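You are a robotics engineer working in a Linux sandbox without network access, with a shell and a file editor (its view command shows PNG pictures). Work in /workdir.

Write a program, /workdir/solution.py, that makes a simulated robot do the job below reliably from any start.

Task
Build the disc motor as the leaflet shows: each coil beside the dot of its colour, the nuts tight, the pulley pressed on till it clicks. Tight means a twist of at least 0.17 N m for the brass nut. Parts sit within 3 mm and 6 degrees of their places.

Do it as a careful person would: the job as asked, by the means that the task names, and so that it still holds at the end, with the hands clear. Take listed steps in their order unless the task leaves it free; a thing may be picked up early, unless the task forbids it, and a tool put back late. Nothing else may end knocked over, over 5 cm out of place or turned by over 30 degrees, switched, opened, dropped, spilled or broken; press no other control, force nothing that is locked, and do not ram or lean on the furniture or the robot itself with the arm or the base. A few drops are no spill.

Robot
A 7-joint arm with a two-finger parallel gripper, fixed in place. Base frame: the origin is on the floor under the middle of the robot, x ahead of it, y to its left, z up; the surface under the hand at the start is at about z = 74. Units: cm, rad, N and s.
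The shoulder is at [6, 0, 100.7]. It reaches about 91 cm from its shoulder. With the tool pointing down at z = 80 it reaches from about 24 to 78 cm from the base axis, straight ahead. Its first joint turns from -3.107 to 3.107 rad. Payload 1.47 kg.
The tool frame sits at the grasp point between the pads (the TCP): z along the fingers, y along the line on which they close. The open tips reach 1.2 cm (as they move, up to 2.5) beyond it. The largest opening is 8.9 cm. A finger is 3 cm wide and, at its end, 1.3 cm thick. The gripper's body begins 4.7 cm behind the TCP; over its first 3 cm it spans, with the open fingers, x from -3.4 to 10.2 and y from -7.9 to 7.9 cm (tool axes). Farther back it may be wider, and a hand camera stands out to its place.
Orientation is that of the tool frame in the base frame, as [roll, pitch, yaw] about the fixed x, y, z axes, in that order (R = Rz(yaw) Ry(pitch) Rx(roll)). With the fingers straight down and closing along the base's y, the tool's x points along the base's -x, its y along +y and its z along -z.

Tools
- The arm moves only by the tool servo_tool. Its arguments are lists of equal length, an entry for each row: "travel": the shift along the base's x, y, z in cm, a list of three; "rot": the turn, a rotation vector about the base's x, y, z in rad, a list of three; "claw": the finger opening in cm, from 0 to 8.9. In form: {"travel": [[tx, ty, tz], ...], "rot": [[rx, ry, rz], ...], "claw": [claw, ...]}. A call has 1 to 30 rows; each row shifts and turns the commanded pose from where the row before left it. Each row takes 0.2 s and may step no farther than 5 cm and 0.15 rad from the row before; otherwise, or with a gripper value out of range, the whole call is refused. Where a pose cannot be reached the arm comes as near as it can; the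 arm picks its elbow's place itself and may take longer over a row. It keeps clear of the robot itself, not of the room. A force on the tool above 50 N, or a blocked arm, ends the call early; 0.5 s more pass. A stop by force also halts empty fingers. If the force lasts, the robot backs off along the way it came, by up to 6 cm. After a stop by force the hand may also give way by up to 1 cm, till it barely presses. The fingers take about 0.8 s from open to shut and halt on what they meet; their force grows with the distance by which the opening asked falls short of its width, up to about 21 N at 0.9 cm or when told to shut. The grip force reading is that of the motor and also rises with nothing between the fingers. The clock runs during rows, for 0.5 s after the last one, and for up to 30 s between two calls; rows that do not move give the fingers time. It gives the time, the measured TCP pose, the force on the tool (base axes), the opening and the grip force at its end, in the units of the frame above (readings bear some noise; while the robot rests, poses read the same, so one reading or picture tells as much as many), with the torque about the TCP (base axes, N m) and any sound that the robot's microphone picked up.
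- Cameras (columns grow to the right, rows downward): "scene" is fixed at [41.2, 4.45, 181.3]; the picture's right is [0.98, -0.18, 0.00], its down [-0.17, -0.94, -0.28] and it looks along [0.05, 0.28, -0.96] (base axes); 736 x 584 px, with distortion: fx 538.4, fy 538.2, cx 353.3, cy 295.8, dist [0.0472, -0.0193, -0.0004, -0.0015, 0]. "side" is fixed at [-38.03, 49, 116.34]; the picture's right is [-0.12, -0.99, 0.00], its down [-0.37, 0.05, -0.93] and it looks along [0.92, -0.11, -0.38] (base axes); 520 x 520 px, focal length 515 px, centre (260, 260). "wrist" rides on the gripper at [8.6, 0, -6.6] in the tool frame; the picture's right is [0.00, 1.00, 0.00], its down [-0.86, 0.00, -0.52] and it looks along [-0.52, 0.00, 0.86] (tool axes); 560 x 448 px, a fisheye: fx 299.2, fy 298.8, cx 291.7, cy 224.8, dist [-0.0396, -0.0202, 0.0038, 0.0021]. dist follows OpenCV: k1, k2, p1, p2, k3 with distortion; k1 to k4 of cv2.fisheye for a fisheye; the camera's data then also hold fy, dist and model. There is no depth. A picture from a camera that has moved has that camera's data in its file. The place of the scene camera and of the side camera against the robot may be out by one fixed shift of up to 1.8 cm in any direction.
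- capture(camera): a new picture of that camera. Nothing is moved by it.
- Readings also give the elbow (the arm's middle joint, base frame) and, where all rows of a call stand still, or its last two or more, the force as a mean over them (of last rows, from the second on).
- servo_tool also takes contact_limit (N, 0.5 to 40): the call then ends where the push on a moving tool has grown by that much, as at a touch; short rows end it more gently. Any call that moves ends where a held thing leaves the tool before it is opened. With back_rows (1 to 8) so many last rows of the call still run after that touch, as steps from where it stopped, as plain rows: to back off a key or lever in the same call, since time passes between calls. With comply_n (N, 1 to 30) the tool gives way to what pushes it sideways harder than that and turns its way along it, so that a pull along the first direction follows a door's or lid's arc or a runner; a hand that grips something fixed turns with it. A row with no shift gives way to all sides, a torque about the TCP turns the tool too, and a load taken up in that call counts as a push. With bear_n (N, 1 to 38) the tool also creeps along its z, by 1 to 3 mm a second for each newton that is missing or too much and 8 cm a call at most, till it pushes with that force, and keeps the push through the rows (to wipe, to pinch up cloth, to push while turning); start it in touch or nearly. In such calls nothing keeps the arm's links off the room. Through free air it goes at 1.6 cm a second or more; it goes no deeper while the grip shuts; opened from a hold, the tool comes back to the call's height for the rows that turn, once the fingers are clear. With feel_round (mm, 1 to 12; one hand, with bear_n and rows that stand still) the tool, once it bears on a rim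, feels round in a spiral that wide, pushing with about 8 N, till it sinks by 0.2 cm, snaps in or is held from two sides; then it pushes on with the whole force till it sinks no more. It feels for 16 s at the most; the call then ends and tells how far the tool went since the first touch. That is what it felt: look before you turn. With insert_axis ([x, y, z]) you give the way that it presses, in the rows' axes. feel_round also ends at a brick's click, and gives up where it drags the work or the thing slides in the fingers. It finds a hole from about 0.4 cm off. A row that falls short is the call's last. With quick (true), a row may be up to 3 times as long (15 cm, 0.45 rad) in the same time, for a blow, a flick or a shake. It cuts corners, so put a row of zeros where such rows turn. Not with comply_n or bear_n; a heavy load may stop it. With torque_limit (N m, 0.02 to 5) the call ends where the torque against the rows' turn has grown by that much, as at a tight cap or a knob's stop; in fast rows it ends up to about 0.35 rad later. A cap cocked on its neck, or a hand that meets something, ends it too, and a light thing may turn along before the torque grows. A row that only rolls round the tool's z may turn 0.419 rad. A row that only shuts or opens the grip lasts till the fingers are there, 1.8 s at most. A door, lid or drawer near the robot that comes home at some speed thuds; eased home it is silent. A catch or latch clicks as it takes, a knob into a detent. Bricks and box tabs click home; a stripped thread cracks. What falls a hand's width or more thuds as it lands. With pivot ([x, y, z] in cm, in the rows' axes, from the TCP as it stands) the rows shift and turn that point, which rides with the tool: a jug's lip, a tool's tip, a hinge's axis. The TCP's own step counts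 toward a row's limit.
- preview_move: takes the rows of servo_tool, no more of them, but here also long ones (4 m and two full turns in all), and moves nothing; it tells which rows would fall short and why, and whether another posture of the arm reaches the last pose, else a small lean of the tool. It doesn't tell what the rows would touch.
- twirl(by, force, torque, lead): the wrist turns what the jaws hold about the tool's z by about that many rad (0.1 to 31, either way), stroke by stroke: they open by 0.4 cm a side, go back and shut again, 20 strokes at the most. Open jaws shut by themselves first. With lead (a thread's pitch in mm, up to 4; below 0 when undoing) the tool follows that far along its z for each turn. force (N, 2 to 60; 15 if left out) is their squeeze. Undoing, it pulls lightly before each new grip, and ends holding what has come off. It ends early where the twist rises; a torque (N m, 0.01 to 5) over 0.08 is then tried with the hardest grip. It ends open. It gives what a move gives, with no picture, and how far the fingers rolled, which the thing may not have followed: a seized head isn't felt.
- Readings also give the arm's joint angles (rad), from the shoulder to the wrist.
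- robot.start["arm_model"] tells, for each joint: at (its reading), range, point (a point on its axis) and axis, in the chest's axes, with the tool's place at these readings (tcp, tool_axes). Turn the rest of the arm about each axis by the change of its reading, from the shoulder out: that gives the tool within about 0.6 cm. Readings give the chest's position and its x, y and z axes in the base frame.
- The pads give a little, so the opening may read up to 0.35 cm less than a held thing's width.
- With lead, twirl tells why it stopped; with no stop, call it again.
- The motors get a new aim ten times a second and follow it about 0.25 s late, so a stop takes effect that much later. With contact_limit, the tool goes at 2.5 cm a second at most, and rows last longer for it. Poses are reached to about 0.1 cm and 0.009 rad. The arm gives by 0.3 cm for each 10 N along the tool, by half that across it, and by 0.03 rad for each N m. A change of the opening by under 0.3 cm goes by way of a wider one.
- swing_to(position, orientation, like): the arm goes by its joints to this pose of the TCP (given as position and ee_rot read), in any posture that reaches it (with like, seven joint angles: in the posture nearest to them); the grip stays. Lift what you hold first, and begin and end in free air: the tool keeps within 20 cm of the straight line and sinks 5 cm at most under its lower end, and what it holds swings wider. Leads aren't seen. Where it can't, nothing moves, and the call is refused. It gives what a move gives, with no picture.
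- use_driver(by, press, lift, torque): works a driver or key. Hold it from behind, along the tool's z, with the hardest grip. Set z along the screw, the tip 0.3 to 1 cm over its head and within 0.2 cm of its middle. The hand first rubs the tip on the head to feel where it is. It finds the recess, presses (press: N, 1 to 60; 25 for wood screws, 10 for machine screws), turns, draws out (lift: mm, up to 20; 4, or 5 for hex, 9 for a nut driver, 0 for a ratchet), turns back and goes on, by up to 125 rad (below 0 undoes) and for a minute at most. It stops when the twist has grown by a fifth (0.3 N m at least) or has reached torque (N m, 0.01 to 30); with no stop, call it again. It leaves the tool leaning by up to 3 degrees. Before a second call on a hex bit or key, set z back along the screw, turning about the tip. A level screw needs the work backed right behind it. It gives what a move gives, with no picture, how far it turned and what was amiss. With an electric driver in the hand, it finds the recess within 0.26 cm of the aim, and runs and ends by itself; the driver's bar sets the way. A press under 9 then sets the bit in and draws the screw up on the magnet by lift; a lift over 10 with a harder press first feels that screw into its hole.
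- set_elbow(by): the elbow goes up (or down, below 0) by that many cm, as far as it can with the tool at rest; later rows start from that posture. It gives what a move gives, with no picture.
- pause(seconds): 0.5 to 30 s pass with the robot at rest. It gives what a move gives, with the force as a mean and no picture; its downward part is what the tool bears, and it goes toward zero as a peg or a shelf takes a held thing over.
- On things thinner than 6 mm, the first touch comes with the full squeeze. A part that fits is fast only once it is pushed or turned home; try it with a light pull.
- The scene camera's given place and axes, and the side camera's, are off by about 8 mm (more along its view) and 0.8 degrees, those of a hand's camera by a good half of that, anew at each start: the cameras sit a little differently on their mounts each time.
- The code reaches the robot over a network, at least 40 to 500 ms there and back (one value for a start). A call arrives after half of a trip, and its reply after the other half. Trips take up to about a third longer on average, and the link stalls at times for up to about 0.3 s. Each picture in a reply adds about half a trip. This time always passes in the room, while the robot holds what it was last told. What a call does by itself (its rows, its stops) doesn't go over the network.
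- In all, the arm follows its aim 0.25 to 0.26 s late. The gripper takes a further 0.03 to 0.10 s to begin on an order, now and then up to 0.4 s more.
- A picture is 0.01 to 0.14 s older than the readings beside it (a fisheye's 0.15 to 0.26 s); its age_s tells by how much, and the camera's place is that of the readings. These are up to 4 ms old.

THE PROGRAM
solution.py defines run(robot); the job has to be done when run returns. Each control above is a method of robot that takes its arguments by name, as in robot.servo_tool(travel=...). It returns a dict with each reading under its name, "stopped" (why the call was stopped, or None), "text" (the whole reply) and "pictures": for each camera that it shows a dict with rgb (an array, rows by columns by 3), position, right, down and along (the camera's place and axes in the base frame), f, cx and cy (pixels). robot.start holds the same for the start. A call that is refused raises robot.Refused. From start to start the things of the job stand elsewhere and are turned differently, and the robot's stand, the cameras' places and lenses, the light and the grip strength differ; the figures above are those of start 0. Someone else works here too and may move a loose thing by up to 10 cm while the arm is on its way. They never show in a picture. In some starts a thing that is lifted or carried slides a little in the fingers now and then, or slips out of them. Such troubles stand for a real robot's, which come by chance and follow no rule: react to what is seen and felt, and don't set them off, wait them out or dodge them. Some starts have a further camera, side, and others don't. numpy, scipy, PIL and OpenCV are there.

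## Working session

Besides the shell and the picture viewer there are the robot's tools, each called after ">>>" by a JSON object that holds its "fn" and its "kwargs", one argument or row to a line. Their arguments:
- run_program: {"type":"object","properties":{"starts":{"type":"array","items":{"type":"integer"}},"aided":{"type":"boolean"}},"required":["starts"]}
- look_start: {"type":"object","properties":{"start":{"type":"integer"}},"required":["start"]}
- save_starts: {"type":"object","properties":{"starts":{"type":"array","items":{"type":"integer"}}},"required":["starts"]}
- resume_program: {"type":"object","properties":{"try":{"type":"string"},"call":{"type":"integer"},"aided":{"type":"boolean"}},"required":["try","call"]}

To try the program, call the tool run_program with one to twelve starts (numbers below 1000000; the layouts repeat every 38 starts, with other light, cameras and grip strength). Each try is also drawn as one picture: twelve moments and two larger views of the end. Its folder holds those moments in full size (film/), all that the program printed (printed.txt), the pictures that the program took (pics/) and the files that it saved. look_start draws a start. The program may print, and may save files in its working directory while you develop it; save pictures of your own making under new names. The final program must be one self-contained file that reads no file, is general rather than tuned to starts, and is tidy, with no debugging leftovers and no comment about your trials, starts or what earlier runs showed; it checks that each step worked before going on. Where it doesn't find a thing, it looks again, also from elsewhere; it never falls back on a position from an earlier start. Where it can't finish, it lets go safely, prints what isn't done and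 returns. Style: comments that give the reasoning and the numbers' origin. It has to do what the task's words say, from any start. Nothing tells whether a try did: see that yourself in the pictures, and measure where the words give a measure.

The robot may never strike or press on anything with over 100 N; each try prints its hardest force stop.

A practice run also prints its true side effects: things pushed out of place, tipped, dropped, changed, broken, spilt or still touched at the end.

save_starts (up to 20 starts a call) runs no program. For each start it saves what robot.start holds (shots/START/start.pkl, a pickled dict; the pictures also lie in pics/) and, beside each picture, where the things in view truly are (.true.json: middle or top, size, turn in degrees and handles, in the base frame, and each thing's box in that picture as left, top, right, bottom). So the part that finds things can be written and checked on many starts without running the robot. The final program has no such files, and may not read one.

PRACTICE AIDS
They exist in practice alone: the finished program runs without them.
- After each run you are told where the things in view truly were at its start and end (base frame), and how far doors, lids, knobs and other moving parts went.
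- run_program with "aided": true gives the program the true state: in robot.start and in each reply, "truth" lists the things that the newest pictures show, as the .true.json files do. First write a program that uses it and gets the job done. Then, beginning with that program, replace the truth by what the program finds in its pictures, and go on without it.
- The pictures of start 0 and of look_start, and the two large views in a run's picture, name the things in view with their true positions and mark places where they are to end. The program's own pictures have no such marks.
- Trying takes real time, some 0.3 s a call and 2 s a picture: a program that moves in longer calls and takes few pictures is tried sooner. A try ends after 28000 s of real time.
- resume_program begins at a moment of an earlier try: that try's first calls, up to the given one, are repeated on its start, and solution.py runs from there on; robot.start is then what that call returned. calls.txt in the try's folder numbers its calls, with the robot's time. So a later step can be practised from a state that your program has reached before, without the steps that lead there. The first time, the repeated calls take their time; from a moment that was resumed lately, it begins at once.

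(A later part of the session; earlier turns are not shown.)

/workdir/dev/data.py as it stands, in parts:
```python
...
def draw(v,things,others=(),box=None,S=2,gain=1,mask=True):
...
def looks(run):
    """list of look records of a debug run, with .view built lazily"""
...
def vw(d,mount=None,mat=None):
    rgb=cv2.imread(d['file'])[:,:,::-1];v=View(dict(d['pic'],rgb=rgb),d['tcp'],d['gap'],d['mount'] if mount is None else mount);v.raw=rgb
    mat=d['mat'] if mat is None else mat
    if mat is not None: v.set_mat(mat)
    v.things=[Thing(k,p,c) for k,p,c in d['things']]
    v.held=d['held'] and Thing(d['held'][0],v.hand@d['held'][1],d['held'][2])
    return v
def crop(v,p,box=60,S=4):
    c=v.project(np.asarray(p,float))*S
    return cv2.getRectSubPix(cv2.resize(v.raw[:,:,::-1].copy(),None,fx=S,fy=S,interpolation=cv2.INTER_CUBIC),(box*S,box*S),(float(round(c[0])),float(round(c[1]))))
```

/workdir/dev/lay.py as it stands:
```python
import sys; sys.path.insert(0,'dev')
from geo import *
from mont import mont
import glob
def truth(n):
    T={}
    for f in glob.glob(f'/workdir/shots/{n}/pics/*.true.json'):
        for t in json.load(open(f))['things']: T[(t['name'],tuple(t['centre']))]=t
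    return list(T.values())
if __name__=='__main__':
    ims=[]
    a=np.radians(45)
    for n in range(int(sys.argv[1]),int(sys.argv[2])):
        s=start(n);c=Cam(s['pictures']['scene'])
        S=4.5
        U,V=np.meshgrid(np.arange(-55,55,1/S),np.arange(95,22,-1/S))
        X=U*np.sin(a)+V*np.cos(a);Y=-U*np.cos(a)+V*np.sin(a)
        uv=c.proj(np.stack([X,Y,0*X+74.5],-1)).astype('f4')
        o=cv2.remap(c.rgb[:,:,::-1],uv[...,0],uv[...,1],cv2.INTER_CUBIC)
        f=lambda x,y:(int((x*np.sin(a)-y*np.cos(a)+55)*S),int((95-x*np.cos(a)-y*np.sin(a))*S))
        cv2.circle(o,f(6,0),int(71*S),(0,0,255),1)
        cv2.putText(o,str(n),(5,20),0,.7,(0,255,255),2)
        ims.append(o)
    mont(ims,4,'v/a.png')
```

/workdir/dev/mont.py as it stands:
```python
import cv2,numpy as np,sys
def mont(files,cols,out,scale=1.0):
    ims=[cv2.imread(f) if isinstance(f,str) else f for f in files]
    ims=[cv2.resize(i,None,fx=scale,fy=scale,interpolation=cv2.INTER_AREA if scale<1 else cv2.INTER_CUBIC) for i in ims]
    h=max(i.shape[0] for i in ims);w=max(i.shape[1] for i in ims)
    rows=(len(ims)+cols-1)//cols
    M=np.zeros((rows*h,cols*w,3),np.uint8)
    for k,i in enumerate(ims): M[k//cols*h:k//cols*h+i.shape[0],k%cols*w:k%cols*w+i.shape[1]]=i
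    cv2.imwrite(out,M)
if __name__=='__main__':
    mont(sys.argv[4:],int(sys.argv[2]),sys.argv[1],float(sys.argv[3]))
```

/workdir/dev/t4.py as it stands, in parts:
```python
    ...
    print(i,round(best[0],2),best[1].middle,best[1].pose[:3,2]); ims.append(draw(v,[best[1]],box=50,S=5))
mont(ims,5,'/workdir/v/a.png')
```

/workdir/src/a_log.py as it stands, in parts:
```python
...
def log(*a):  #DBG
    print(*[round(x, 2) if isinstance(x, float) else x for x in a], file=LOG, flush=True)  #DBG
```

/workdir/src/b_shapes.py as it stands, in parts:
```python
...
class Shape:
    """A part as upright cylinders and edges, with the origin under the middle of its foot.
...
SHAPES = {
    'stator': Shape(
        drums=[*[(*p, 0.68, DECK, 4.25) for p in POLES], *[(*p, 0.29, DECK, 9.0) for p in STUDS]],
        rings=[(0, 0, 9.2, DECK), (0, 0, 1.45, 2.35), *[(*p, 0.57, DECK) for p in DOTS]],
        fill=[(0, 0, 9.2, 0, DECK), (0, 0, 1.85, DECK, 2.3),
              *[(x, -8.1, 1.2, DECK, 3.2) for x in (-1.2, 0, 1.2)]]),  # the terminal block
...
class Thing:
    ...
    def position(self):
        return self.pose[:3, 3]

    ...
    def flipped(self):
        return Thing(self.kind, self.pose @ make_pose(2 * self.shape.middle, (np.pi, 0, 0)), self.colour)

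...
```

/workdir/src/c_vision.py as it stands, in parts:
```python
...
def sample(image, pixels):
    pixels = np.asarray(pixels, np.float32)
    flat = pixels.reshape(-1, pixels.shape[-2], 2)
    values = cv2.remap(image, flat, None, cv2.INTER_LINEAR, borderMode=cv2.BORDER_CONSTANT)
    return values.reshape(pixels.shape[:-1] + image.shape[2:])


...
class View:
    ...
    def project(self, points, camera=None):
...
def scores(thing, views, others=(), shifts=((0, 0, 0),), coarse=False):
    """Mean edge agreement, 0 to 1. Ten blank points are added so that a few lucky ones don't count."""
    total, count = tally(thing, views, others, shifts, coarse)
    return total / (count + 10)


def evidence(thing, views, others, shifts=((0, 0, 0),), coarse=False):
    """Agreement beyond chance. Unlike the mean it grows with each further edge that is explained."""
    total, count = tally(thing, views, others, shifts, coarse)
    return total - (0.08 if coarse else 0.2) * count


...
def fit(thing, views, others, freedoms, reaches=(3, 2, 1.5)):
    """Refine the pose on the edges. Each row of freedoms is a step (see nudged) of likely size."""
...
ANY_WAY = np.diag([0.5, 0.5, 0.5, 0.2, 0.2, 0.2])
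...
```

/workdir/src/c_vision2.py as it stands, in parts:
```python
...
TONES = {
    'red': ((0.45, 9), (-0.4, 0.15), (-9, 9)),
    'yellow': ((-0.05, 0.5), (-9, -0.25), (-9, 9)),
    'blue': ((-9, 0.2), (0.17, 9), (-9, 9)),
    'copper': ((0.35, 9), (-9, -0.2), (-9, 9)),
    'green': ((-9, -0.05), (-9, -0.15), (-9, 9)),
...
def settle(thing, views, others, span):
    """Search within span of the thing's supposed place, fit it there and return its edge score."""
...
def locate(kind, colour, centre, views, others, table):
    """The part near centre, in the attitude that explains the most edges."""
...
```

```bash
cd /workdir; for s in 9 12; do echo == $s; grep -v -E "^(    |look|travel|find|   [a-z]|held|plan_drop|gripped)" runs/014_start$s/log.txt | sed -E 's/\[\(0\.[0-9]+, -?[0-9]+, [0-9]+\), \(([^)]*)\), \(([^)]*)\).*\)\]/& /' | cut -c1-150 | sed -n 2,200p | awk 'NR<75'; done; grep -B14 "TROUBLE the arm" runs/014_start5/log.txt | cut -c1-220
```

```text
== 9
TEST sleeve
PICK sleeve None [33.86 44.67 73.97]
hover sleeve 0.63 [-0.05 -0.02  0.  ]
locate sleeve [34.69 45.75 74.75] rest [(0.36, 59, 88), (0.35, 56, 88), (0.36, 59, 91), (0.32, 41, 89), (0.29, 35, 91), (0.31, 40, 90), (0.27, 25, 90)
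EXAMINED sleeve 0.36  [35.09 45.45 74.9 ] lean 88.11
plan sleeve [5.45, 0.37, array([32.64, 46.04, 76.72, -0.24,  1.02]), 1.6, 2.3]
PICK sleeve None [32.56 46.06 74.81]
hover sleeve 0.58 [-0.26 -0.51  0.  ]
TROUBLE the fingers met something on the way down to the sleeve
HUNT sleeve None [(0.49, array([34.72, 45.83, 74.75])), (0.32, array([-2.88, 28.63, 74.75])), (0.3, array([ 30.32, -14.17,  74.75]))]
locate sleeve [34.72 45.83 74.75] rest [(0.64, 152, 90), (0.31, 42, 92), (0.32, 42, 88), (0.29, 35, 88), (0.3, 36, 94), (0.28, 32, 91), (0.27, 24, 91)
EXAMINED sleeve 0.65  [35.16 45.6  74.82] lean 89.97
TEST nut
TEST skipped
TEST pulley
PICK pulley None [35.38 53.76 73.97]
hover pulley 0.62 [-0.04  0.05  0.  ]
locate pulley [31.28 43.14 75.66]  [(0.19, 0, 92), (0.13, -25, 106), (0.21, 5, 102), (0.25, 22, 86), (0.22, 10, 77), (0.16, -11, 35), (0.21, 5, 13), (
EXAMINED pulley 0.27  [30.28 42.23 75.69] lean 87.5
TROUBLE not seen
HUNT sleeve None [(0.44, array([35.92, 45.43, 74.75])), (0.31, array([-3.28, 28.63, 74.75])), (0.3, array([ 29.92, -14.57,  74.75]))]
locate sleeve [35.92 45.43 74.75] rest [(0.64, 158, 89), (0.34, 52, 89), (0.64, 157, 90), (0.27, 26, 84), (0.32, 45, 90), (0.25, 19, 94), (0.27, 25, 9
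EXAMINED sleeve 0.64  [35.22 45.58 74.81] lean 89.88
HUNT pulley None [(0.75, array([29.12, 43.43, 74.76])), (0.29, array([35.12, 45.83, 74.76])), (0.14, array([-8.88, 65.83, 74.76]))]
locate pulley [29.12 43.43 74.76]  [(0.49, 121, 92), (0.51, 128, 87), (0.36, 71, 94), (0.51, 128, 87), (0.28, 35, 101), (0.28, 32, 80), (0.25, 21, 77)
EXAMINED pulley 0.51  [29.09 43.28 75.66] lean 87.31
TEST coil
PICK coil red [42.07 39.47 73.97]
hover coil 0.59 [-0.04  0.01  0.  ]
TROUBLE it found no way there; nothing moved
SET DOWN coil [32.41 32.66 73.97] (0, -0.5502096818565638)
HUNT coil red [(0.82, array([32.32, 32.23, 75.18])), (0.73, array([29.12, 43.43, 75.18]))]
locate coil [32.32 32.23 75.18]  [(0.56, 168, 40), (0.56, 169, 40), (0.56, 172, 40), (0.54, 157, 42), (0.56, 168, 39), (0.56, 170, 39), (0.56, 172, 40
EXAMINED coil 0.56  [32.25 32.54 76.45] lean 40.57
HUNT sleeve None [(0.42, array([35.92, 45.43, 74.75])), (0.35, array([ 29.92, -14.57,  74.75])), (0.32, array([-3.28, 28.63, 74.75]))]
locate sleeve [35.92 45.43 74.75] rest [(0.64, 157, 89), (0.33, 48, 90), (0.63, 156, 89), (0.28, 29, 87), (0.3, 37, 90), (0.26, 23, 90), (0.27, 24, 93
EXAMINED sleeve 0.64  [35.21 45.58 74.82] lean 89.94
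HUNT pulley None [(0.73, array([29.12, 43.43, 74.76])), (0.27, array([35.12, 45.83, 74.76])), (0.13, array([-8.48, 65.43, 74.76]))]
locate pulley [29.12 43.43 74.76]  [(0.51, 129, 92), (0.53, 136, 87), (0.52, 134, 87), (0.36, 73, 94), (0.27, 30, 101), (0.25, 21, 77), (0.28, 33, 79)
EXAMINED pulley 0.53  [29.12 43.28 75.67] lean 87.51
TEST shaft
TEST skipped
TEST bearing
PICK bearing None [25.8  47.84 73.97]
hover bearing 0.49 [-0.05 -0.03  0.  ]
locate bearing [32.41 32.66 75.36]  [(0.18, -1, 59), (0.18, -1, 28), (0.26, 6, 34), (0.16, -5, 12), (0.37, 17, 87), (0.05, -34, 72), (0.18, 0, 63), (0
EXAMINED bearing 0.39  [31.8  32.3  75.73] lean 87.86
plan bearing [3.59, 0.18, array([31.95, 32.39, 77.5 ,  0.54,  0.25]), 2.8, 4.2]
PICK bearing None [32.32 32.61 75.7 ]
hover bearing 0.1 [0.51 0.85 0.  ]
TROUBLE the bearing is not where it was
HUNT bearing None [(0.64, array([35.12, 45.83, 74.57])), (0.44, array([ 2.32, 62.63, 74.57])), (0.41, array([ 5.52, 65.83, 74.57]))]
locate bearing [35.12 45.83 74.57] rest [(0.35, 104, 87), (0.4, 135, 90), (0.36, 107, 92), (0.31, 72, 88), (0.32, 84, 89), (0.3, 66, 91), (0.3, 65, 89
EXAMINED bearing 0.4  [34.96 46.38 75.19] lean 89.21
HUNT coil red [(0.74, array([29.12, 43.43, 75.18])), (0.68, array([32.32, 32.23, 75.18]))]
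locate coil [29.12 43.43 75.18]  [(0.26, 30, 88), (0.24, 20, 91), (0.21, 8, 78), (0.16, -15, 72), (0.18, -4, 73), (0.14, -22, 88), (0.16, -14, 46), (0
EXAMINED coil 0.26  [29.48 42.95 75.89] lean 88.03
HUNT motor [(0.38, array([39.86, 28.73, 81.17])), (0.26, array([39.86, 32.73, 85.57])), (0.23, array([39.86, 28.33, 83.17])), (0.68, array([32.32, 32.
locate coil [39.86 28.73 81.17]  [(0.13, -33, 61), (0.09, -50, 77), (0.08, -55, 74), (0.08, -54, 43), (0.1, -47, 77), (0.07, -58, 58), (0.1, -44, 63),
EXAMINED coil 0.13  [38.83 27.71 82.29] lean 61.16
locate coil [39.86 32.73 85.57]  [(0.12, -37, 57), (0.06, -59, 59), (0.11, -40, 63), (0.11, -41, 49), (0.1, -47, 67), (0.08, -49, 86), (0.11, -42, 68)
EXAMINED coil 0.12  [38.56 33.59 85.97] lean 57.38
locate coil [39.86 28.33 83.17]  [(0.11, -39, 63), (0.1, -46, 76), (0.09, -51, 76), (0.11, -40, 79), (0.08, -53, 61), (0.09, -49, 72), (0.08, -55, 53)
EXAMINED coil 0.11  [38.93 27.07 82.79] lean 63.33
locate coil [32.32 32.23 75.18]  [(0.36, 67, 89), (0.35, 58, 89), (0.28, 38, 85), (0.37, 73, 90), (0.2, 1, 88), (0.15, -19, 15), (0.16, -14, 73), (0.1
EXAMINED coil 0.37  [32.46 32.46 75.58] lean 89.5
HUNT sleeve None [(0.35, array([ 29.92, -14.57,  74.75])), (0.32, array([-2.88, 28.63, 74.75])), (0.24, array([13.12, 73.43, 74.75]))]
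SHORT ['out of reach, approached as far as the arm can: row 5 (row 5: joint 4 at its end (1 is at the shoulder); short by 1.2 cm and 0.122 rad)']
TROUBLE again it found no way there; nothing moved
real 1701.44
== 12
TEST nut
PICK nut None [60.55  1.89 73.98]
hover nut 0.52 [-0.06  0.    0.  ]
locate nut [55.96 -1.91 75.2 ] rest [(0.02, -51, 1), (0.02, -72, 87), (0.02, -76, 92), (0.03, -78, 92), (0.02, -76, 89), (0.02, -75, 88), (0.02, -76, 
EXAMINED nut 0.02  [56.16 -2.1  74.98] lean 0.0
TROUBLE not seen
locate nut [32.26 27.48 74.98] rest [(0.4, 98, 174), (0.4, 66, 4), (0.16, -14, 85), (0.13, -28, 94), (0.13, -28, 89), (0.17, -10, 79), (0.19, -3, 88),
EXAMINED nut 0.4  [32.45 27.48 74.9 ] lean 174.56
HUNT bearing None [(0.38, array([-4.55, 62.71, 74.58])), (0.37, array([51.45, 61.91, 74.58])), (0.33, array([17.85, 85.11, 74.58]))]
locate bearing [-4.55 62.71 74.58] rest [(0.28, 56, 91), (0.28, 55, 88), (0.26, 40, 89), (0.2, -1, 91), (0.19, -7, 91), (0.15, -28, 89), (0.16, -24, 9
EXAMINED bearing 0.28  [-4.72 63.77 75.08] lean 88.64
TEST sleeve
PICK sleeve None [17.33 51.66 73.98]
hover sleeve 0.67 [-0.06 -0.05  0.  ]
TROUBLE it found no way there; nothing moved
SET DOWN sleeve [19.32 50.27 73.98] (0, -0.5529164186355033)
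locate bearing [32.39 27.47 74.58] rest [(0.74, 320, 0), (0.08, -78, 88), (0.07, -87, 91), (0.12, -46, 88), (0.08, -77, 83), (0.12, -49, 90), (0.12, -
EXAMINED bearing 0.74  [32.38 27.47 74.58] lean 0.0
HUNT nut None [(0.61, array([62.65,  1.11, 74.98])), (0.46, array([51.45, 61.91, 74.98])), (0.42, array([-15.75,  65.91,  74.98]))]
locate nut [62.65  1.11 74.98] rest [(0.19, -3, 174), (0.21, 8, 87), (0.28, 25, 1), (0.19, -3, 90), (0.19, -1, 90), (0.37, 77, 88), (0.17, -12, 91), (
EXAMINED nut 0.37  [62.58  0.98 75.24] lean 88.95
TEST shaft
PICK shaft None [43.33 48.6  74.08]
hover shaft 0.51 [-0.05  0.05  0.  ]
TROUBLE it found no way there; nothing moved
SET DOWN shaft [38.63 43.02 73.98] (0, -0.549021178867056)
locate nut [32.29 27.53 74.98] rest [(0.4, 96, 173), (0.38, 61, 8), (0.14, -22, 96), (0.18, -8, 84), (0.12, -33, 92), (0.15, -19, 94), (0.11, -36, 90)
EXAMINED nut 0.39  [32.29 27.51 74.93] lean 173.75
HUNT bearing None [(0.49, array([51.45, 61.91, 74.58])), (0.48, array([-5.75, 61.91, 74.58])), (0.47, array([-3.35, 63.91, 74.58]))]
locate bearing [51.45 61.91 74.58]  [(0.38, 126, 88), (0.26, 37, 83), (0.38, 125, 90), (0.25, 32, 97), (0.38, 123, 89), (0.26, 38, 78), (0.26, 39, 79)
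EXAMINED bearing 0.38  [50.7  62.45 75.46] lean 88.89
TEST bearing
PICK bearing None [34.81 48.98 73.98]
hover bearing 0.58 [-0.05 -0.01  0.  ]
locate bearing [55.96 -1.91 75.37] rest [(0.43, 152, 90), (0.43, 152, 89), (0.2, 4, 4), (0.42, 147, 89), (0.43, 150, 90), (0.17, -19, 89), (0.16, -23,
EXAMINED bearing 0.43  [56.39 -0.99 75.42] lean 89.49
plan bearing [4.85, 0.72, array([56.9 , -1.31, 77.1 , -0.56,  0.  ]), 2.8, 4.2]
PICK bearing None [56.9  -1.31 75.42]
hover bearing 0.46 [-0.01 -0.05  0.  ]
SET DOWN bearing [55.96 -1.91 73.98] (1.5707963267948966, 0.009366856304525939)
locate bearing [55.99 -1.91 75.42] rest [(0.38, 123, 90), (0.21, 8, 5), (0.39, 124, 89), (0.39, 127, 89), (0.38, 122, 90), (0.13, -42, 90), (0.38, 120
EXAMINED bearing 0.39  [56.05 -1.95 75.39] lean 89.8
plan bearing [4.9, 0.72, array([56.65, -1.98, 77.07, -0.05,  0.  ]), 2.8, 4.2]
PICK bearing None [56.65 -1.98 75.39]
hover bearing 0.48 [ 0.02 -0.    0.  ]
SET DOWN bearing [55.96 -1.91 73.98] (1.5707963267948966, 0.004921913676499301)
locate bearing [55.96 -1.9  75.38] rest [(0.4, 135, 90), (0.4, 133, 89), (0.4, 131, 89), (0.22, 11, 3), (0.4, 133, 90), (0.4, 133, 90), (0.16, -22, 89
EXAMINED bearing 0.4  [55.96 -1.87 75.4 ] lean 89.39
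plan bearing [4.9, 0.71, array([56.55, -1.9 , 77.08, -0.04,  0.  ]), 2.8, 4.2]
PICK bearing None [56.55 -1.9  75.39]
hover bearing 0.49 [ 0.02 -0.01  0.  ]
SET DOWN bearing [55.96 -1.91 73.98] (1.5707963267948966, 0.007625265648742996)
locate bearing [55.99 -1.88 75.43] rest [(0.38, 119, 90), (0.23, 18, 5), (0.38, 121, 89), (0.38, 119, 89), (0.38, 122, 90), (0.38, 118, 90), (0.23, 21
EXAMINED bearing 0.39  [56.03 -1.89 75.37] lean 89.61
plan bearing [4.9, 0.73, array([56.63, -1.92, 77.05, -0.05,  0.  ]), 2.8, 4.2]
PICK bearing None [56.63 -1.92 75.37]
hover bearing 0.49 [-0.03 -0.01  0.  ]
SET DOWN bearing [55.96 -1.91 73.98] (1.5707963267948966, 0.005569606610729583)
locate bearing [56.02 -1.88 75.38] rest [(0.39, 124, 90), (0.39, 124, 89), (0.22, 13, 5), (0.39, 126, 89), (0.39, 123, 90), (0.2, 0, 89), (0.16, -21, 
EXAMINED bearing 0.39  [56.06 -1.88 75.4 ] lean 89.59
plan bearing [4.9, 0.72, array([56.66, -1.91, 77.07, -0.04,  0.  ]), 2.8, 4.2]
PICK bearing None [56.66 -1.91 75.39]
hover bearing 0.51 [-0.   -0.03  0.  ]
SET DOWN bearing [55.96 -1.91 73.98] (1.5707963267948966, 0.008168028490672441)
locate bearing [55.95 -1.89 75.39] rest [(0.39, 126, 90), (0.39, 126, 89), (0.39, 126, 89), (0.22, 13, 6), (0.38, 122, 90), (0.23, 22, 95), (0.38, 119
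EXAMINED bearing 0.39  [55.97 -1.94 75.4 ] lean 89.63
plan bearing [4.9, 0.72, array([56.57, -1.97, 77.08, -0.04,  0.  ]), 2.8, 4.2]
PICK bearing None [56.57 -1.97 75.4 ]
hover bearing 0.5 [-0.01  0.02  0.  ]
SET DOWN bearing [55.96 -1.91 73.98] (1.5707963267948966, 0.006778820739451241)
locate bearing [55.96 -1.93 75.42] rest [(0.37, 116, 90), (0.23, 22, 8), (0.37, 113, 89), (0.37, 116, 89), (0.22, 16, 95), (0.13, -45, 91), (0.23, 18,
EXAMINED bearing 0.37  [55.97 -1.98 75.37] lean 89.54
TROUBLE the lower bearing could not be set upright
locate nut [32.3  27.55 74.98] rest [(0.39, 95, 174), (0.37, 57, 4), (0.11, -37, 91), (0.14, -24, 85), (0.13, -30, 91), (0.14, -23, 88), (0.14, -25, 9
    108.7 [50.32 41.78 86.93] e [ 0.01  0.03 -0.02] [-0.   0.3 -0.1] F [ 0.3 -0.7 -0.1] g 3.64 q [-0.07 -0.75]  
    109.7 [50.31 41.79 86.95] e [ 0.    0.04 -0.  ] [-0.   0.3 -0.1] F [ 0.4 -0.1  0. ] g 2.65 q [-0.07 -0.75]  
    110.9 [50.31 41.79 86.95] e [ 0.    0.04 -0.  ] [-0.   0.3 -0.1] F [ 0.  -0.7  0.3] g 2.65 q [-0.07 -0.75]  
look 18
hover shaft 0.49 [0.03 0.04 0.  ]
    114.5 [50.31 41.68 82.03] e [ 0.   -0.07  0.08] [-0.2  0.3  0. ] F [ 0.1 -0.4  0.9] g 2.65 q [-0.11 -0.73]  
    115.8 [50.3  41.76 82.02] e [-0.01  0.01  0.07] [-0.   0.1  0.1] F [-0.3  0.2 -0.2] g 1.15 q [-0.11 -0.73]  
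    116.9 [50.3  41.76 82.02] e [-0.01  0.01  0.07] [-0.   0.3  0. ] F [ 0.4 -0.4  0.1] g 1.15 q [-0.11 -0.73]  
look 19
gripped 0.45 [0.02 0.01 0.  ] in hand [3.94 0.03 6.85]
travel [49.01 33.87 77.43  1.95  1.02] z 84.93
    121.2 [49.08 34.04 85.07] e [0.07 0.17 0.14] [-0.2  0.3 -0.3] F [-0.7 -0.8 -0.2] g 1.15 q [ 0.43 -2.29]  
    122.4 [49.07 33.89 84.91] e [ 0.06  0.02 -0.02] [-0.   0.4 -0.1] F [-1.   0.1 -0.9] g 1.15 q [ 0.74 -2.19]  
    124.4 [49.25 33.88 80.94] e [0.24 0.01 3.51] [-5.   0.9  0.4] F [1.2 0.5 1. ] g 1.15 q [ 0.69 -2.18] stopped in row 6: the force on the tool passed its limit at 65 N (the readings are from after the stop); the c 
TROUBLE the arm was stopped on its way (stopped in row 6: the force on the tool passed its limit at 65 N (the readings are from after the stop); the commanded pose is now the measured one)
```

```bash
cd /workdir
cat > dev/cases.py <<'E'
from data import *
import re
def cases(run):
    """(kind, centre, look numbers) of every locate call"""
    out=[];last=[]
    for l in open(f'/workdir/runs/{run}/log.txt'):
        if l.startswith('look '): last.append(int(l.split()[1]))
        if l.startswith('locate '):
            out.append((l.split()[1],np.array(re.search(r'\[([^\]]*)\]',l).group(1).split(),float),last[-4:]))
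    return out
E
cat > dev/t5.py <<'E'
from cases import *
ims=[]
for run,idx in (('014_start2',(0,1,3)),('014_start5',(3,)),('014_start12',(4,7,8))):
    L=looks(run);C=cases(run)
    for i in idx:
        kind,c,ls=C[i];print(run,i,kind,c,ls)
        row=[]
        for n in ls:
            v=vw(L[n]);row.append(crop(v,c,90,2))
        for n in ls[1:]:
            v=vw(L[n]);lo,hi=np.transpose(TONES['mat']);m=((v.tints>lo)&(v.tints<hi)).all(-1)
            v.raw=np.repeat((~m)[...,None].astype('u1')*255,3,2);row.append(crop(v,c,90,2))
        ims+=row
mont(ims,7,'/workdir/v/a.png')
E
cd dev; python3 t5.py; grep -h -B3 "TROUBLE it found" ../runs/014_*/log.txt | grep -E "travel|    " | cut -c1-170
```

```text
014_start2 0 sleeve [22.09 43.1  74.8 ] [35, 36, 37, 38]
014_start2 1 nut [22.09 43.1  75.24] [46, 47, 48, 49]
014_start2 3 shaft [47.6  37.49 74.91] [68, 69, 70, 71]
014_start5 3 pulley [26.79 43.26 75.71] [67, 68, 69, 70]
014_start12 4 nut [62.65  1.11 74.98] [62, 63, 64, 65]
014_start12 7 bearing [55.96 -1.91 75.37] [91, 92, 93, 94]
014_start12 8 bearing [55.99 -1.91 75.42] [98, 99, 100, 101]
travel [19.32 50.52 78.48  2.05  1.02] z 83.73
    382.5 [19.28 50.59 83.66] e [-0.04  0.07 -0.07] [ 0.4 -0.1 -0.3] F [-0.3 -0.2 -0.2] g 1.56 q [ 0.8  -2.57]  
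gripped 0.41 [-0.    0.05  0.  ] in hand [3.66 0.02 6.6 ]
travel [38.38 39.55 77.5   1.5   1.02] z 85.0
    607.2 [38.38 39.62 85.09] e [0.   0.07 0.09] [-0.1  0.   0.2] F [ 0.4 -0.4 -0.1] g 1.15 q [ 0.47 -2.57]  
travel [ 8.89 54.69 78.32  0.64  1.02] z 80.08
    1481.6 [ 8.91 54.72 80.14] e [0.02 0.03 0.06] [0.  0.1 0.5] F [ 0.7  0.2 -0.4] g 3.15 q [-0.55  2.54]  
travel [28.06 49.57 78.09  0.4   1.02] z 80.18
    118.3 [28.21 49.69 80.23] e [0.15 0.12 0.05] [-0.3 -0.  -0.4] F [ 0.6  0.  -0.5] g 3.34 q [-0.83  2.64]  
travel [27.08 52.32 78.47  1.03  1.01] z 81.69
    1117.1 [27.16 52.27 81.71] e [ 0.08 -0.05  0.02] [0.2 0.1 0. ] F [-0.3  0.  -0.6] g 3.04 q [0.04 2.92]  
travel [68.3   5.99 78.21  0.4   1.02] z 88.33
    515.7 [68.24  5.8  88.43] e [-0.06 -0.19  0.1 ] [-0.5  0.1  0.1] F [ 0.5 -0.5 -0.7] g 3.11 q [-0.22 -2.42]  
travel [63.96 -8.42 78.05  0.16  1.07] z 88.38
    937.8 [64.03 -8.35 88.53] e [0.07 0.07 0.15] [-0.4 -0.3  0.5] F [-0.5  0.1  0.5] g 3.29 q [-0.24 -2.57]  
travel [32.6  30.62 78.17  1.66  1.02] z 81.72
    645.9 [32.78 30.48 81.79] e [ 0.18 -0.14  0.07] [-0.1  0.1 -0.3] F [-0.1 -0.3 -1.4] g 3.17 q [ 0.23 -2.69]  
```

View /workdir/v/a.png

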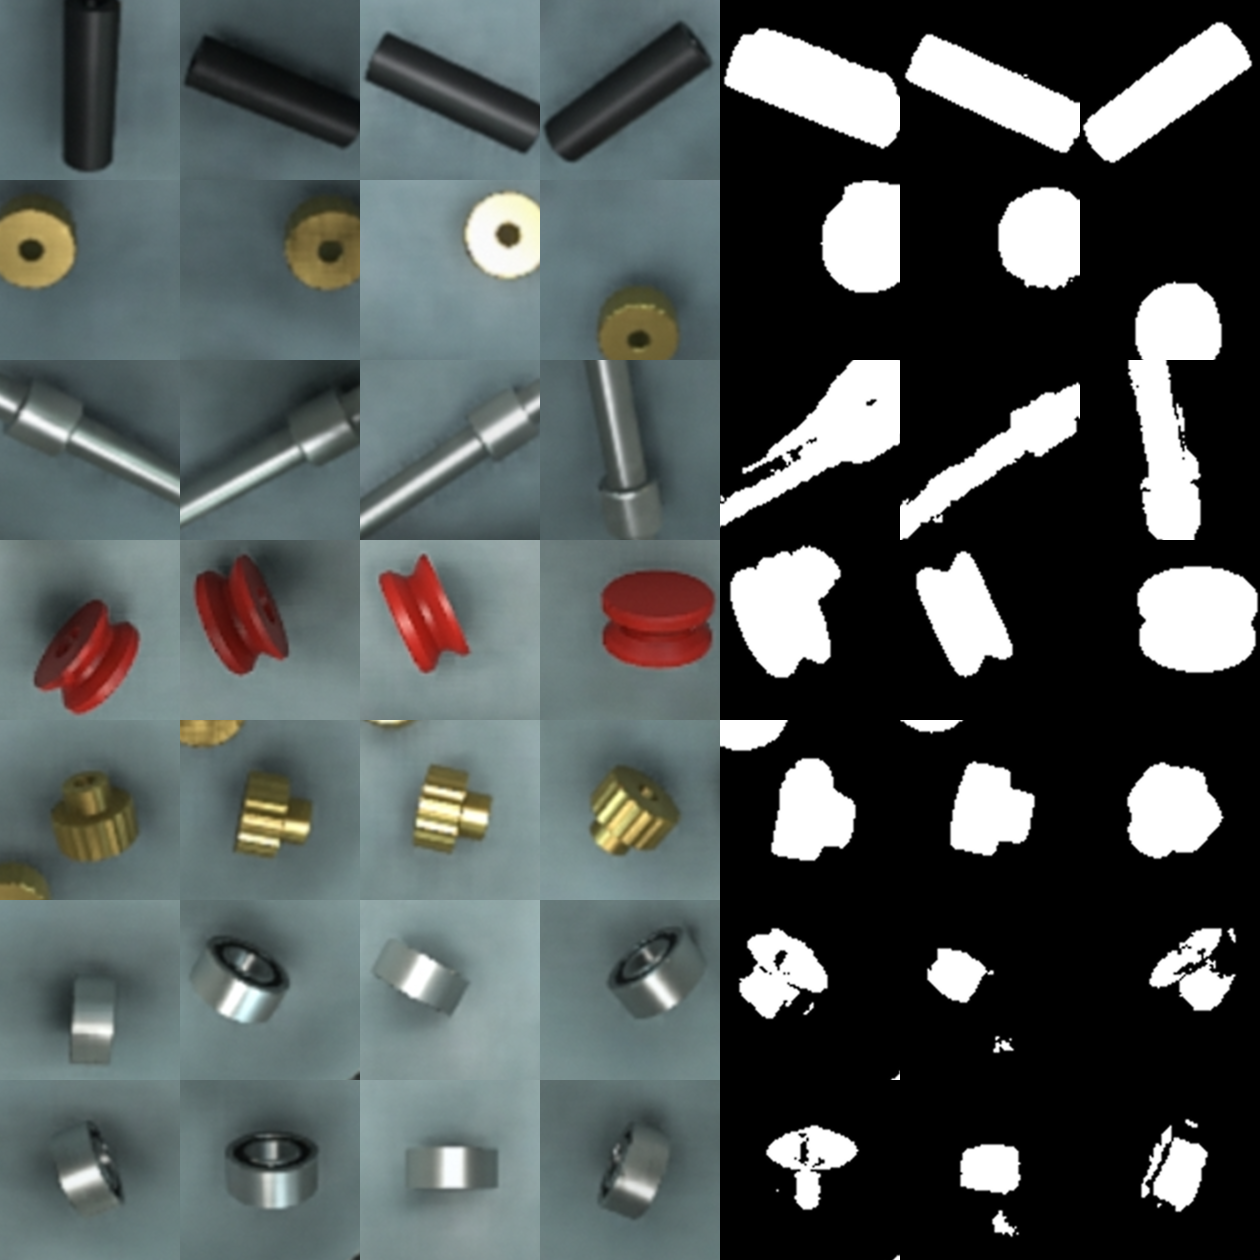

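```bash
cd /workdir; cat > dev/t5.py <<'E'
from cases import *
import data; data.log=lambda *a:None
ims=[]
for run,idx in (('014_start9',(0,)),('014_start2',(3,4)),):
    L=looks(run);C=cases(run)
    for i in idx:
        kind,c,ls=C[i];V=[vw(L[n]) for n in ls];th=V[0].things;t=locate(kind,None,c,V,th,th[0].position[2]);print(run,i,kind,c,ls,t.score)
        for v in V:
            u=Thing(kind,t.pose);s0=scores(u,[v])[0];s=settle(u,[v],(),1.0);print('   ',round(s0,2),round(s,2),u.middle)
L=looks('014_start12');C=cases('014_start12')
for i in (2,6):
    kind,c,ls=C[i];print(kind,c)
    v=vw(L[ls[2]]);ims.append(v.raw[:,:,::-1])
ims.append(cv2.resize(cv2.imread('/workdir/start0/pics/000_scene.png'),(560,448)))
L=looks('014_start5');kind,c,ls=cases('014_start5')[3]
ims.append(np.vstack([np.hstack([crop(vw(L[n]),[26.34,44.09,75.73],70,4)[28:252] for n in p]) for p in (ls[:2],ls[2:])]))
mont(ims,2,'/workdir/v/a.png')
E
cd dev; python3 t5.py
```

```text
014_start9 0 sleeve [34.69 45.75 74.75] [21, 22, 23, 24] 0.3661956494069398
    0.28 0.54 [34.977 44.873 74.89 ]
    0.5 0.52 [35.081 45.414 74.89 ]
    0.3 0.6 [34.912 44.883 74.89 ]
    0.26 0.54 [34.893 44.896 74.89 ]
014_start2 3 shaft [47.6  37.49 74.91] [68, 69, 70, 71] 0.2509189341407657
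    0.24 0.26 [47.127 36.896 74.839]
    0.24 0.23 [47.28  37.794 74.839]
    0.21 0.22 [47.229 37.553 74.839]
    0.26 0.29 [47.141 37.511 74.839]
014_start2 4 shaft [52.96 37.43 74.84] [75, 76, 77, 78] 0.23784854099052705
    0.31 0.33 [53.194 37.05  74.867]
    0.2 0.24 [52.98  37.379 74.867]
    0.21 0.26 [53.018 37.375 74.867]
    0.2 0.29 [52.671 37.677 74.867]
bearing [-4.55 62.71 74.58]
bearing [51.45 61.91 74.58]
```

View /workdir/v/a.png

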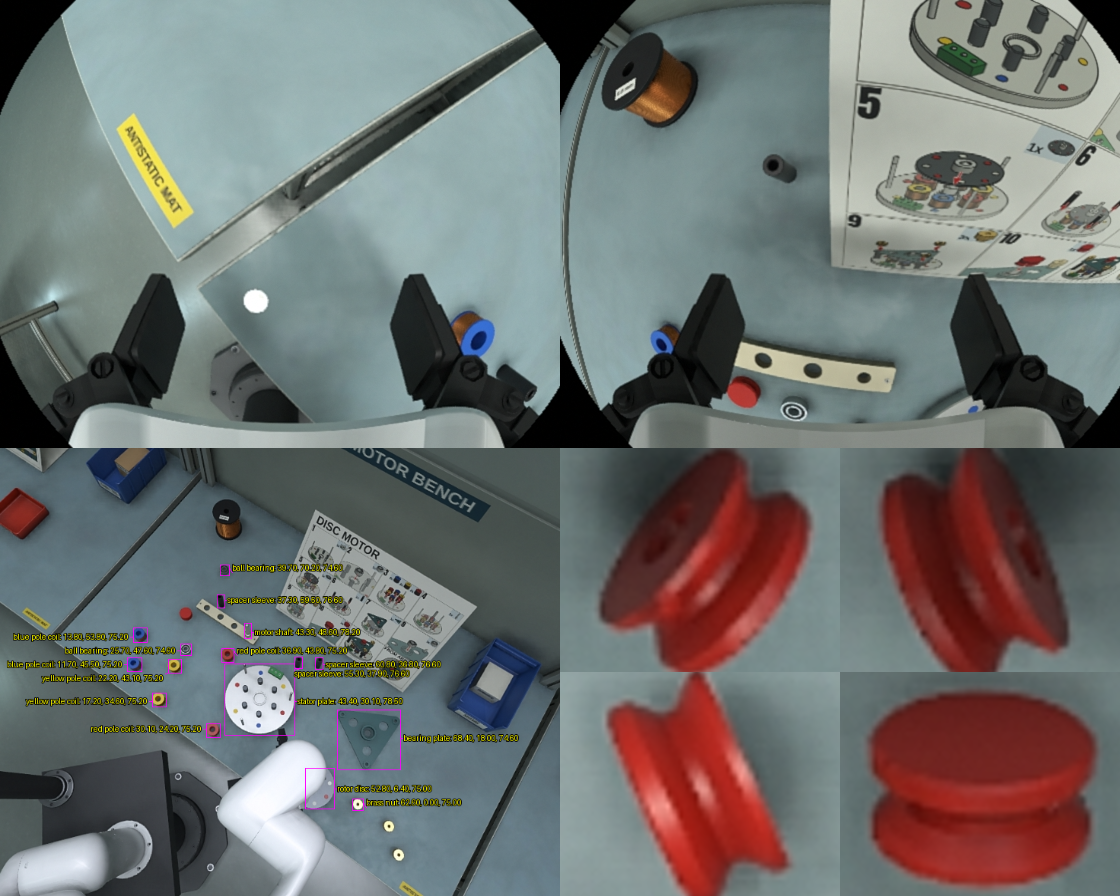

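```bash
cd /workdir; cat > dev/t6.py <<'E'
from cases import *
import data; data.log=lambda *a:None
L=looks('014_start5');C=cases('014_start5')
sets=[]
for kind,c,ls in [c for c in C if c[0]=='pulley'][:3]:
    V=[vw(L[n]) for n in ls];th=V[0].things;t=locate(kind,None,c,V,th,th[0].position[2]);sets.append((V,t))
def ev(f,g,b):
    SHAPES['pulley']=Shape([(0,0,1.69,0.04,f),(0,0,1.69,1.6-f,1.59)],[(0,0,b,0.04)],fill=[(0,0,g,f,1.6-f)])
    out=[]
    for V,t in sets:
        r=[]
        for p in (t.pose,t.flipped().pose):
            u=Thing('pulley',p);s=fit(u,V,(),ANY_WAY);r.append((round(evidence(u,V,())[0]),round(s,2)))
        out.append(r)
    return out
for f in (0.25,0.32,0.4): print(f,ev(f,1.2,.55))
for b in (0.4,0.45,0.5,0.55,0.6,0.65): print(b,ev(0.32,1.2,b))
V,t=sets[0]
ev(.32,1.2,.55);u=Thing('pulley',t.pose);fit(u,V,(),ANY_WAY)
mont([draw(v,[u],box=70,S=4) for v in V]+[np.clip(crop(v,u.middle,70,4)*1.8,0,255).astype('u1') for v in V],4,'/workdir/v/a.png')
for n in cases('014_start9')[0][2]:
    v=vw(looks('014_start9')[n]);p=v.project(np.array([[34.92,y,74.8] for y in np.arange(42.9,47,.4)]));print(sample(v.tints,p).T.round(2))
E
cd dev; python3 t6.py
```

```text
0.25 [[(160, 0.44), (132, 0.41)], [(112, 0.37), (92, 0.34)], [(99, 0.35), (116, 0.38)]]
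0.32 [[(180, 0.47), (149, 0.44)], [(134, 0.4), (110, 0.36)], [(122, 0.37), (149, 0.42)]]
0.4 [[(168, 0.44), (153, 0.43)], [(121, 0.39), (115, 0.37)], [(132, 0.39), (139, 0.41)]]
0.4 [[(170, 0.46), (149, 0.44)], [(135, 0.4), (114, 0.36)], [(124, 0.38), (148, 0.42)]]
0.45 [[(175, 0.46), (150, 0.44)], [(135, 0.4), (112, 0.36)], [(123, 0.38), (148, 0.42)]]
0.5 [[(177, 0.47), (149, 0.44)], [(134, 0.4), (111, 0.36)], [(122, 0.37), (149, 0.42)]]
0.55 [[(180, 0.47), (149, 0.44)], [(134, 0.4), (110, 0.36)], [(122, 0.37), (149, 0.42)]]
0.6 [[(179, 0.47), (149, 0.43)], [(133, 0.4), (111, 0.35)], [(122, 0.37), (147, 0.42)]]
0.65 [[(181, 0.47), (147, 0.43)], [(135, 0.4), (110, 0.35)], [(121, 0.37), (147, 0.42)]]
[[ 0.01  0.02  0.02 -0.    0.02  0.12  0.12  0.02 -0.   -0.02 -0.02]
 [-0.    0.01  0.01  0.02  0.04 -0.   -0.   -0.   -0.   -0.   -0.  ]
 [-0.13 -0.16 -0.27 -1.02 -1.26 -0.56 -1.17 -1.28 -0.3  -0.2  -0.13]]
[[-0.01 -0.   -0.    0.04  0.13  0.11  0.05  0.05 -0.04  0.02 -0.01]
 [ 0.01  0.    0.    0.01 -0.02 -0.03 -0.02  0.02  0.01  0.01  0.  ]
 [ 0.01 -0.03 -0.04 -1.4  -0.73 -1.2  -1.71 -2.01 -1.13 -0.63 -0.52]]
[[ 0.01  0.03  0.05  0.05  0.08  0.16  0.11  0.02  0.03  0.01 -0.  ]
 [ 0.    0.    0.   -0.01  0.   -0.03 -0.01 -0.    0.   -0.    0.  ]
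 [-0.03  0.01  0.   -0.81 -1.07 -0.31 -1.32 -0.6  -0.07 -0.02 -0.01]]
[[ 0.    0.    0.    0.02  0.09  0.14  0.13  0.02  0.01  0.01 -0.  ]
 [ 0.    0.01 -0.    0.   -0.01 -0.03 -0.02 -0.    0.01  0.01 -0.  ]
 [-0.12 -0.16 -0.2  -0.87 -1.32 -0.84 -1.29 -0.74 -0.31 -0.15 -0.06]]
```

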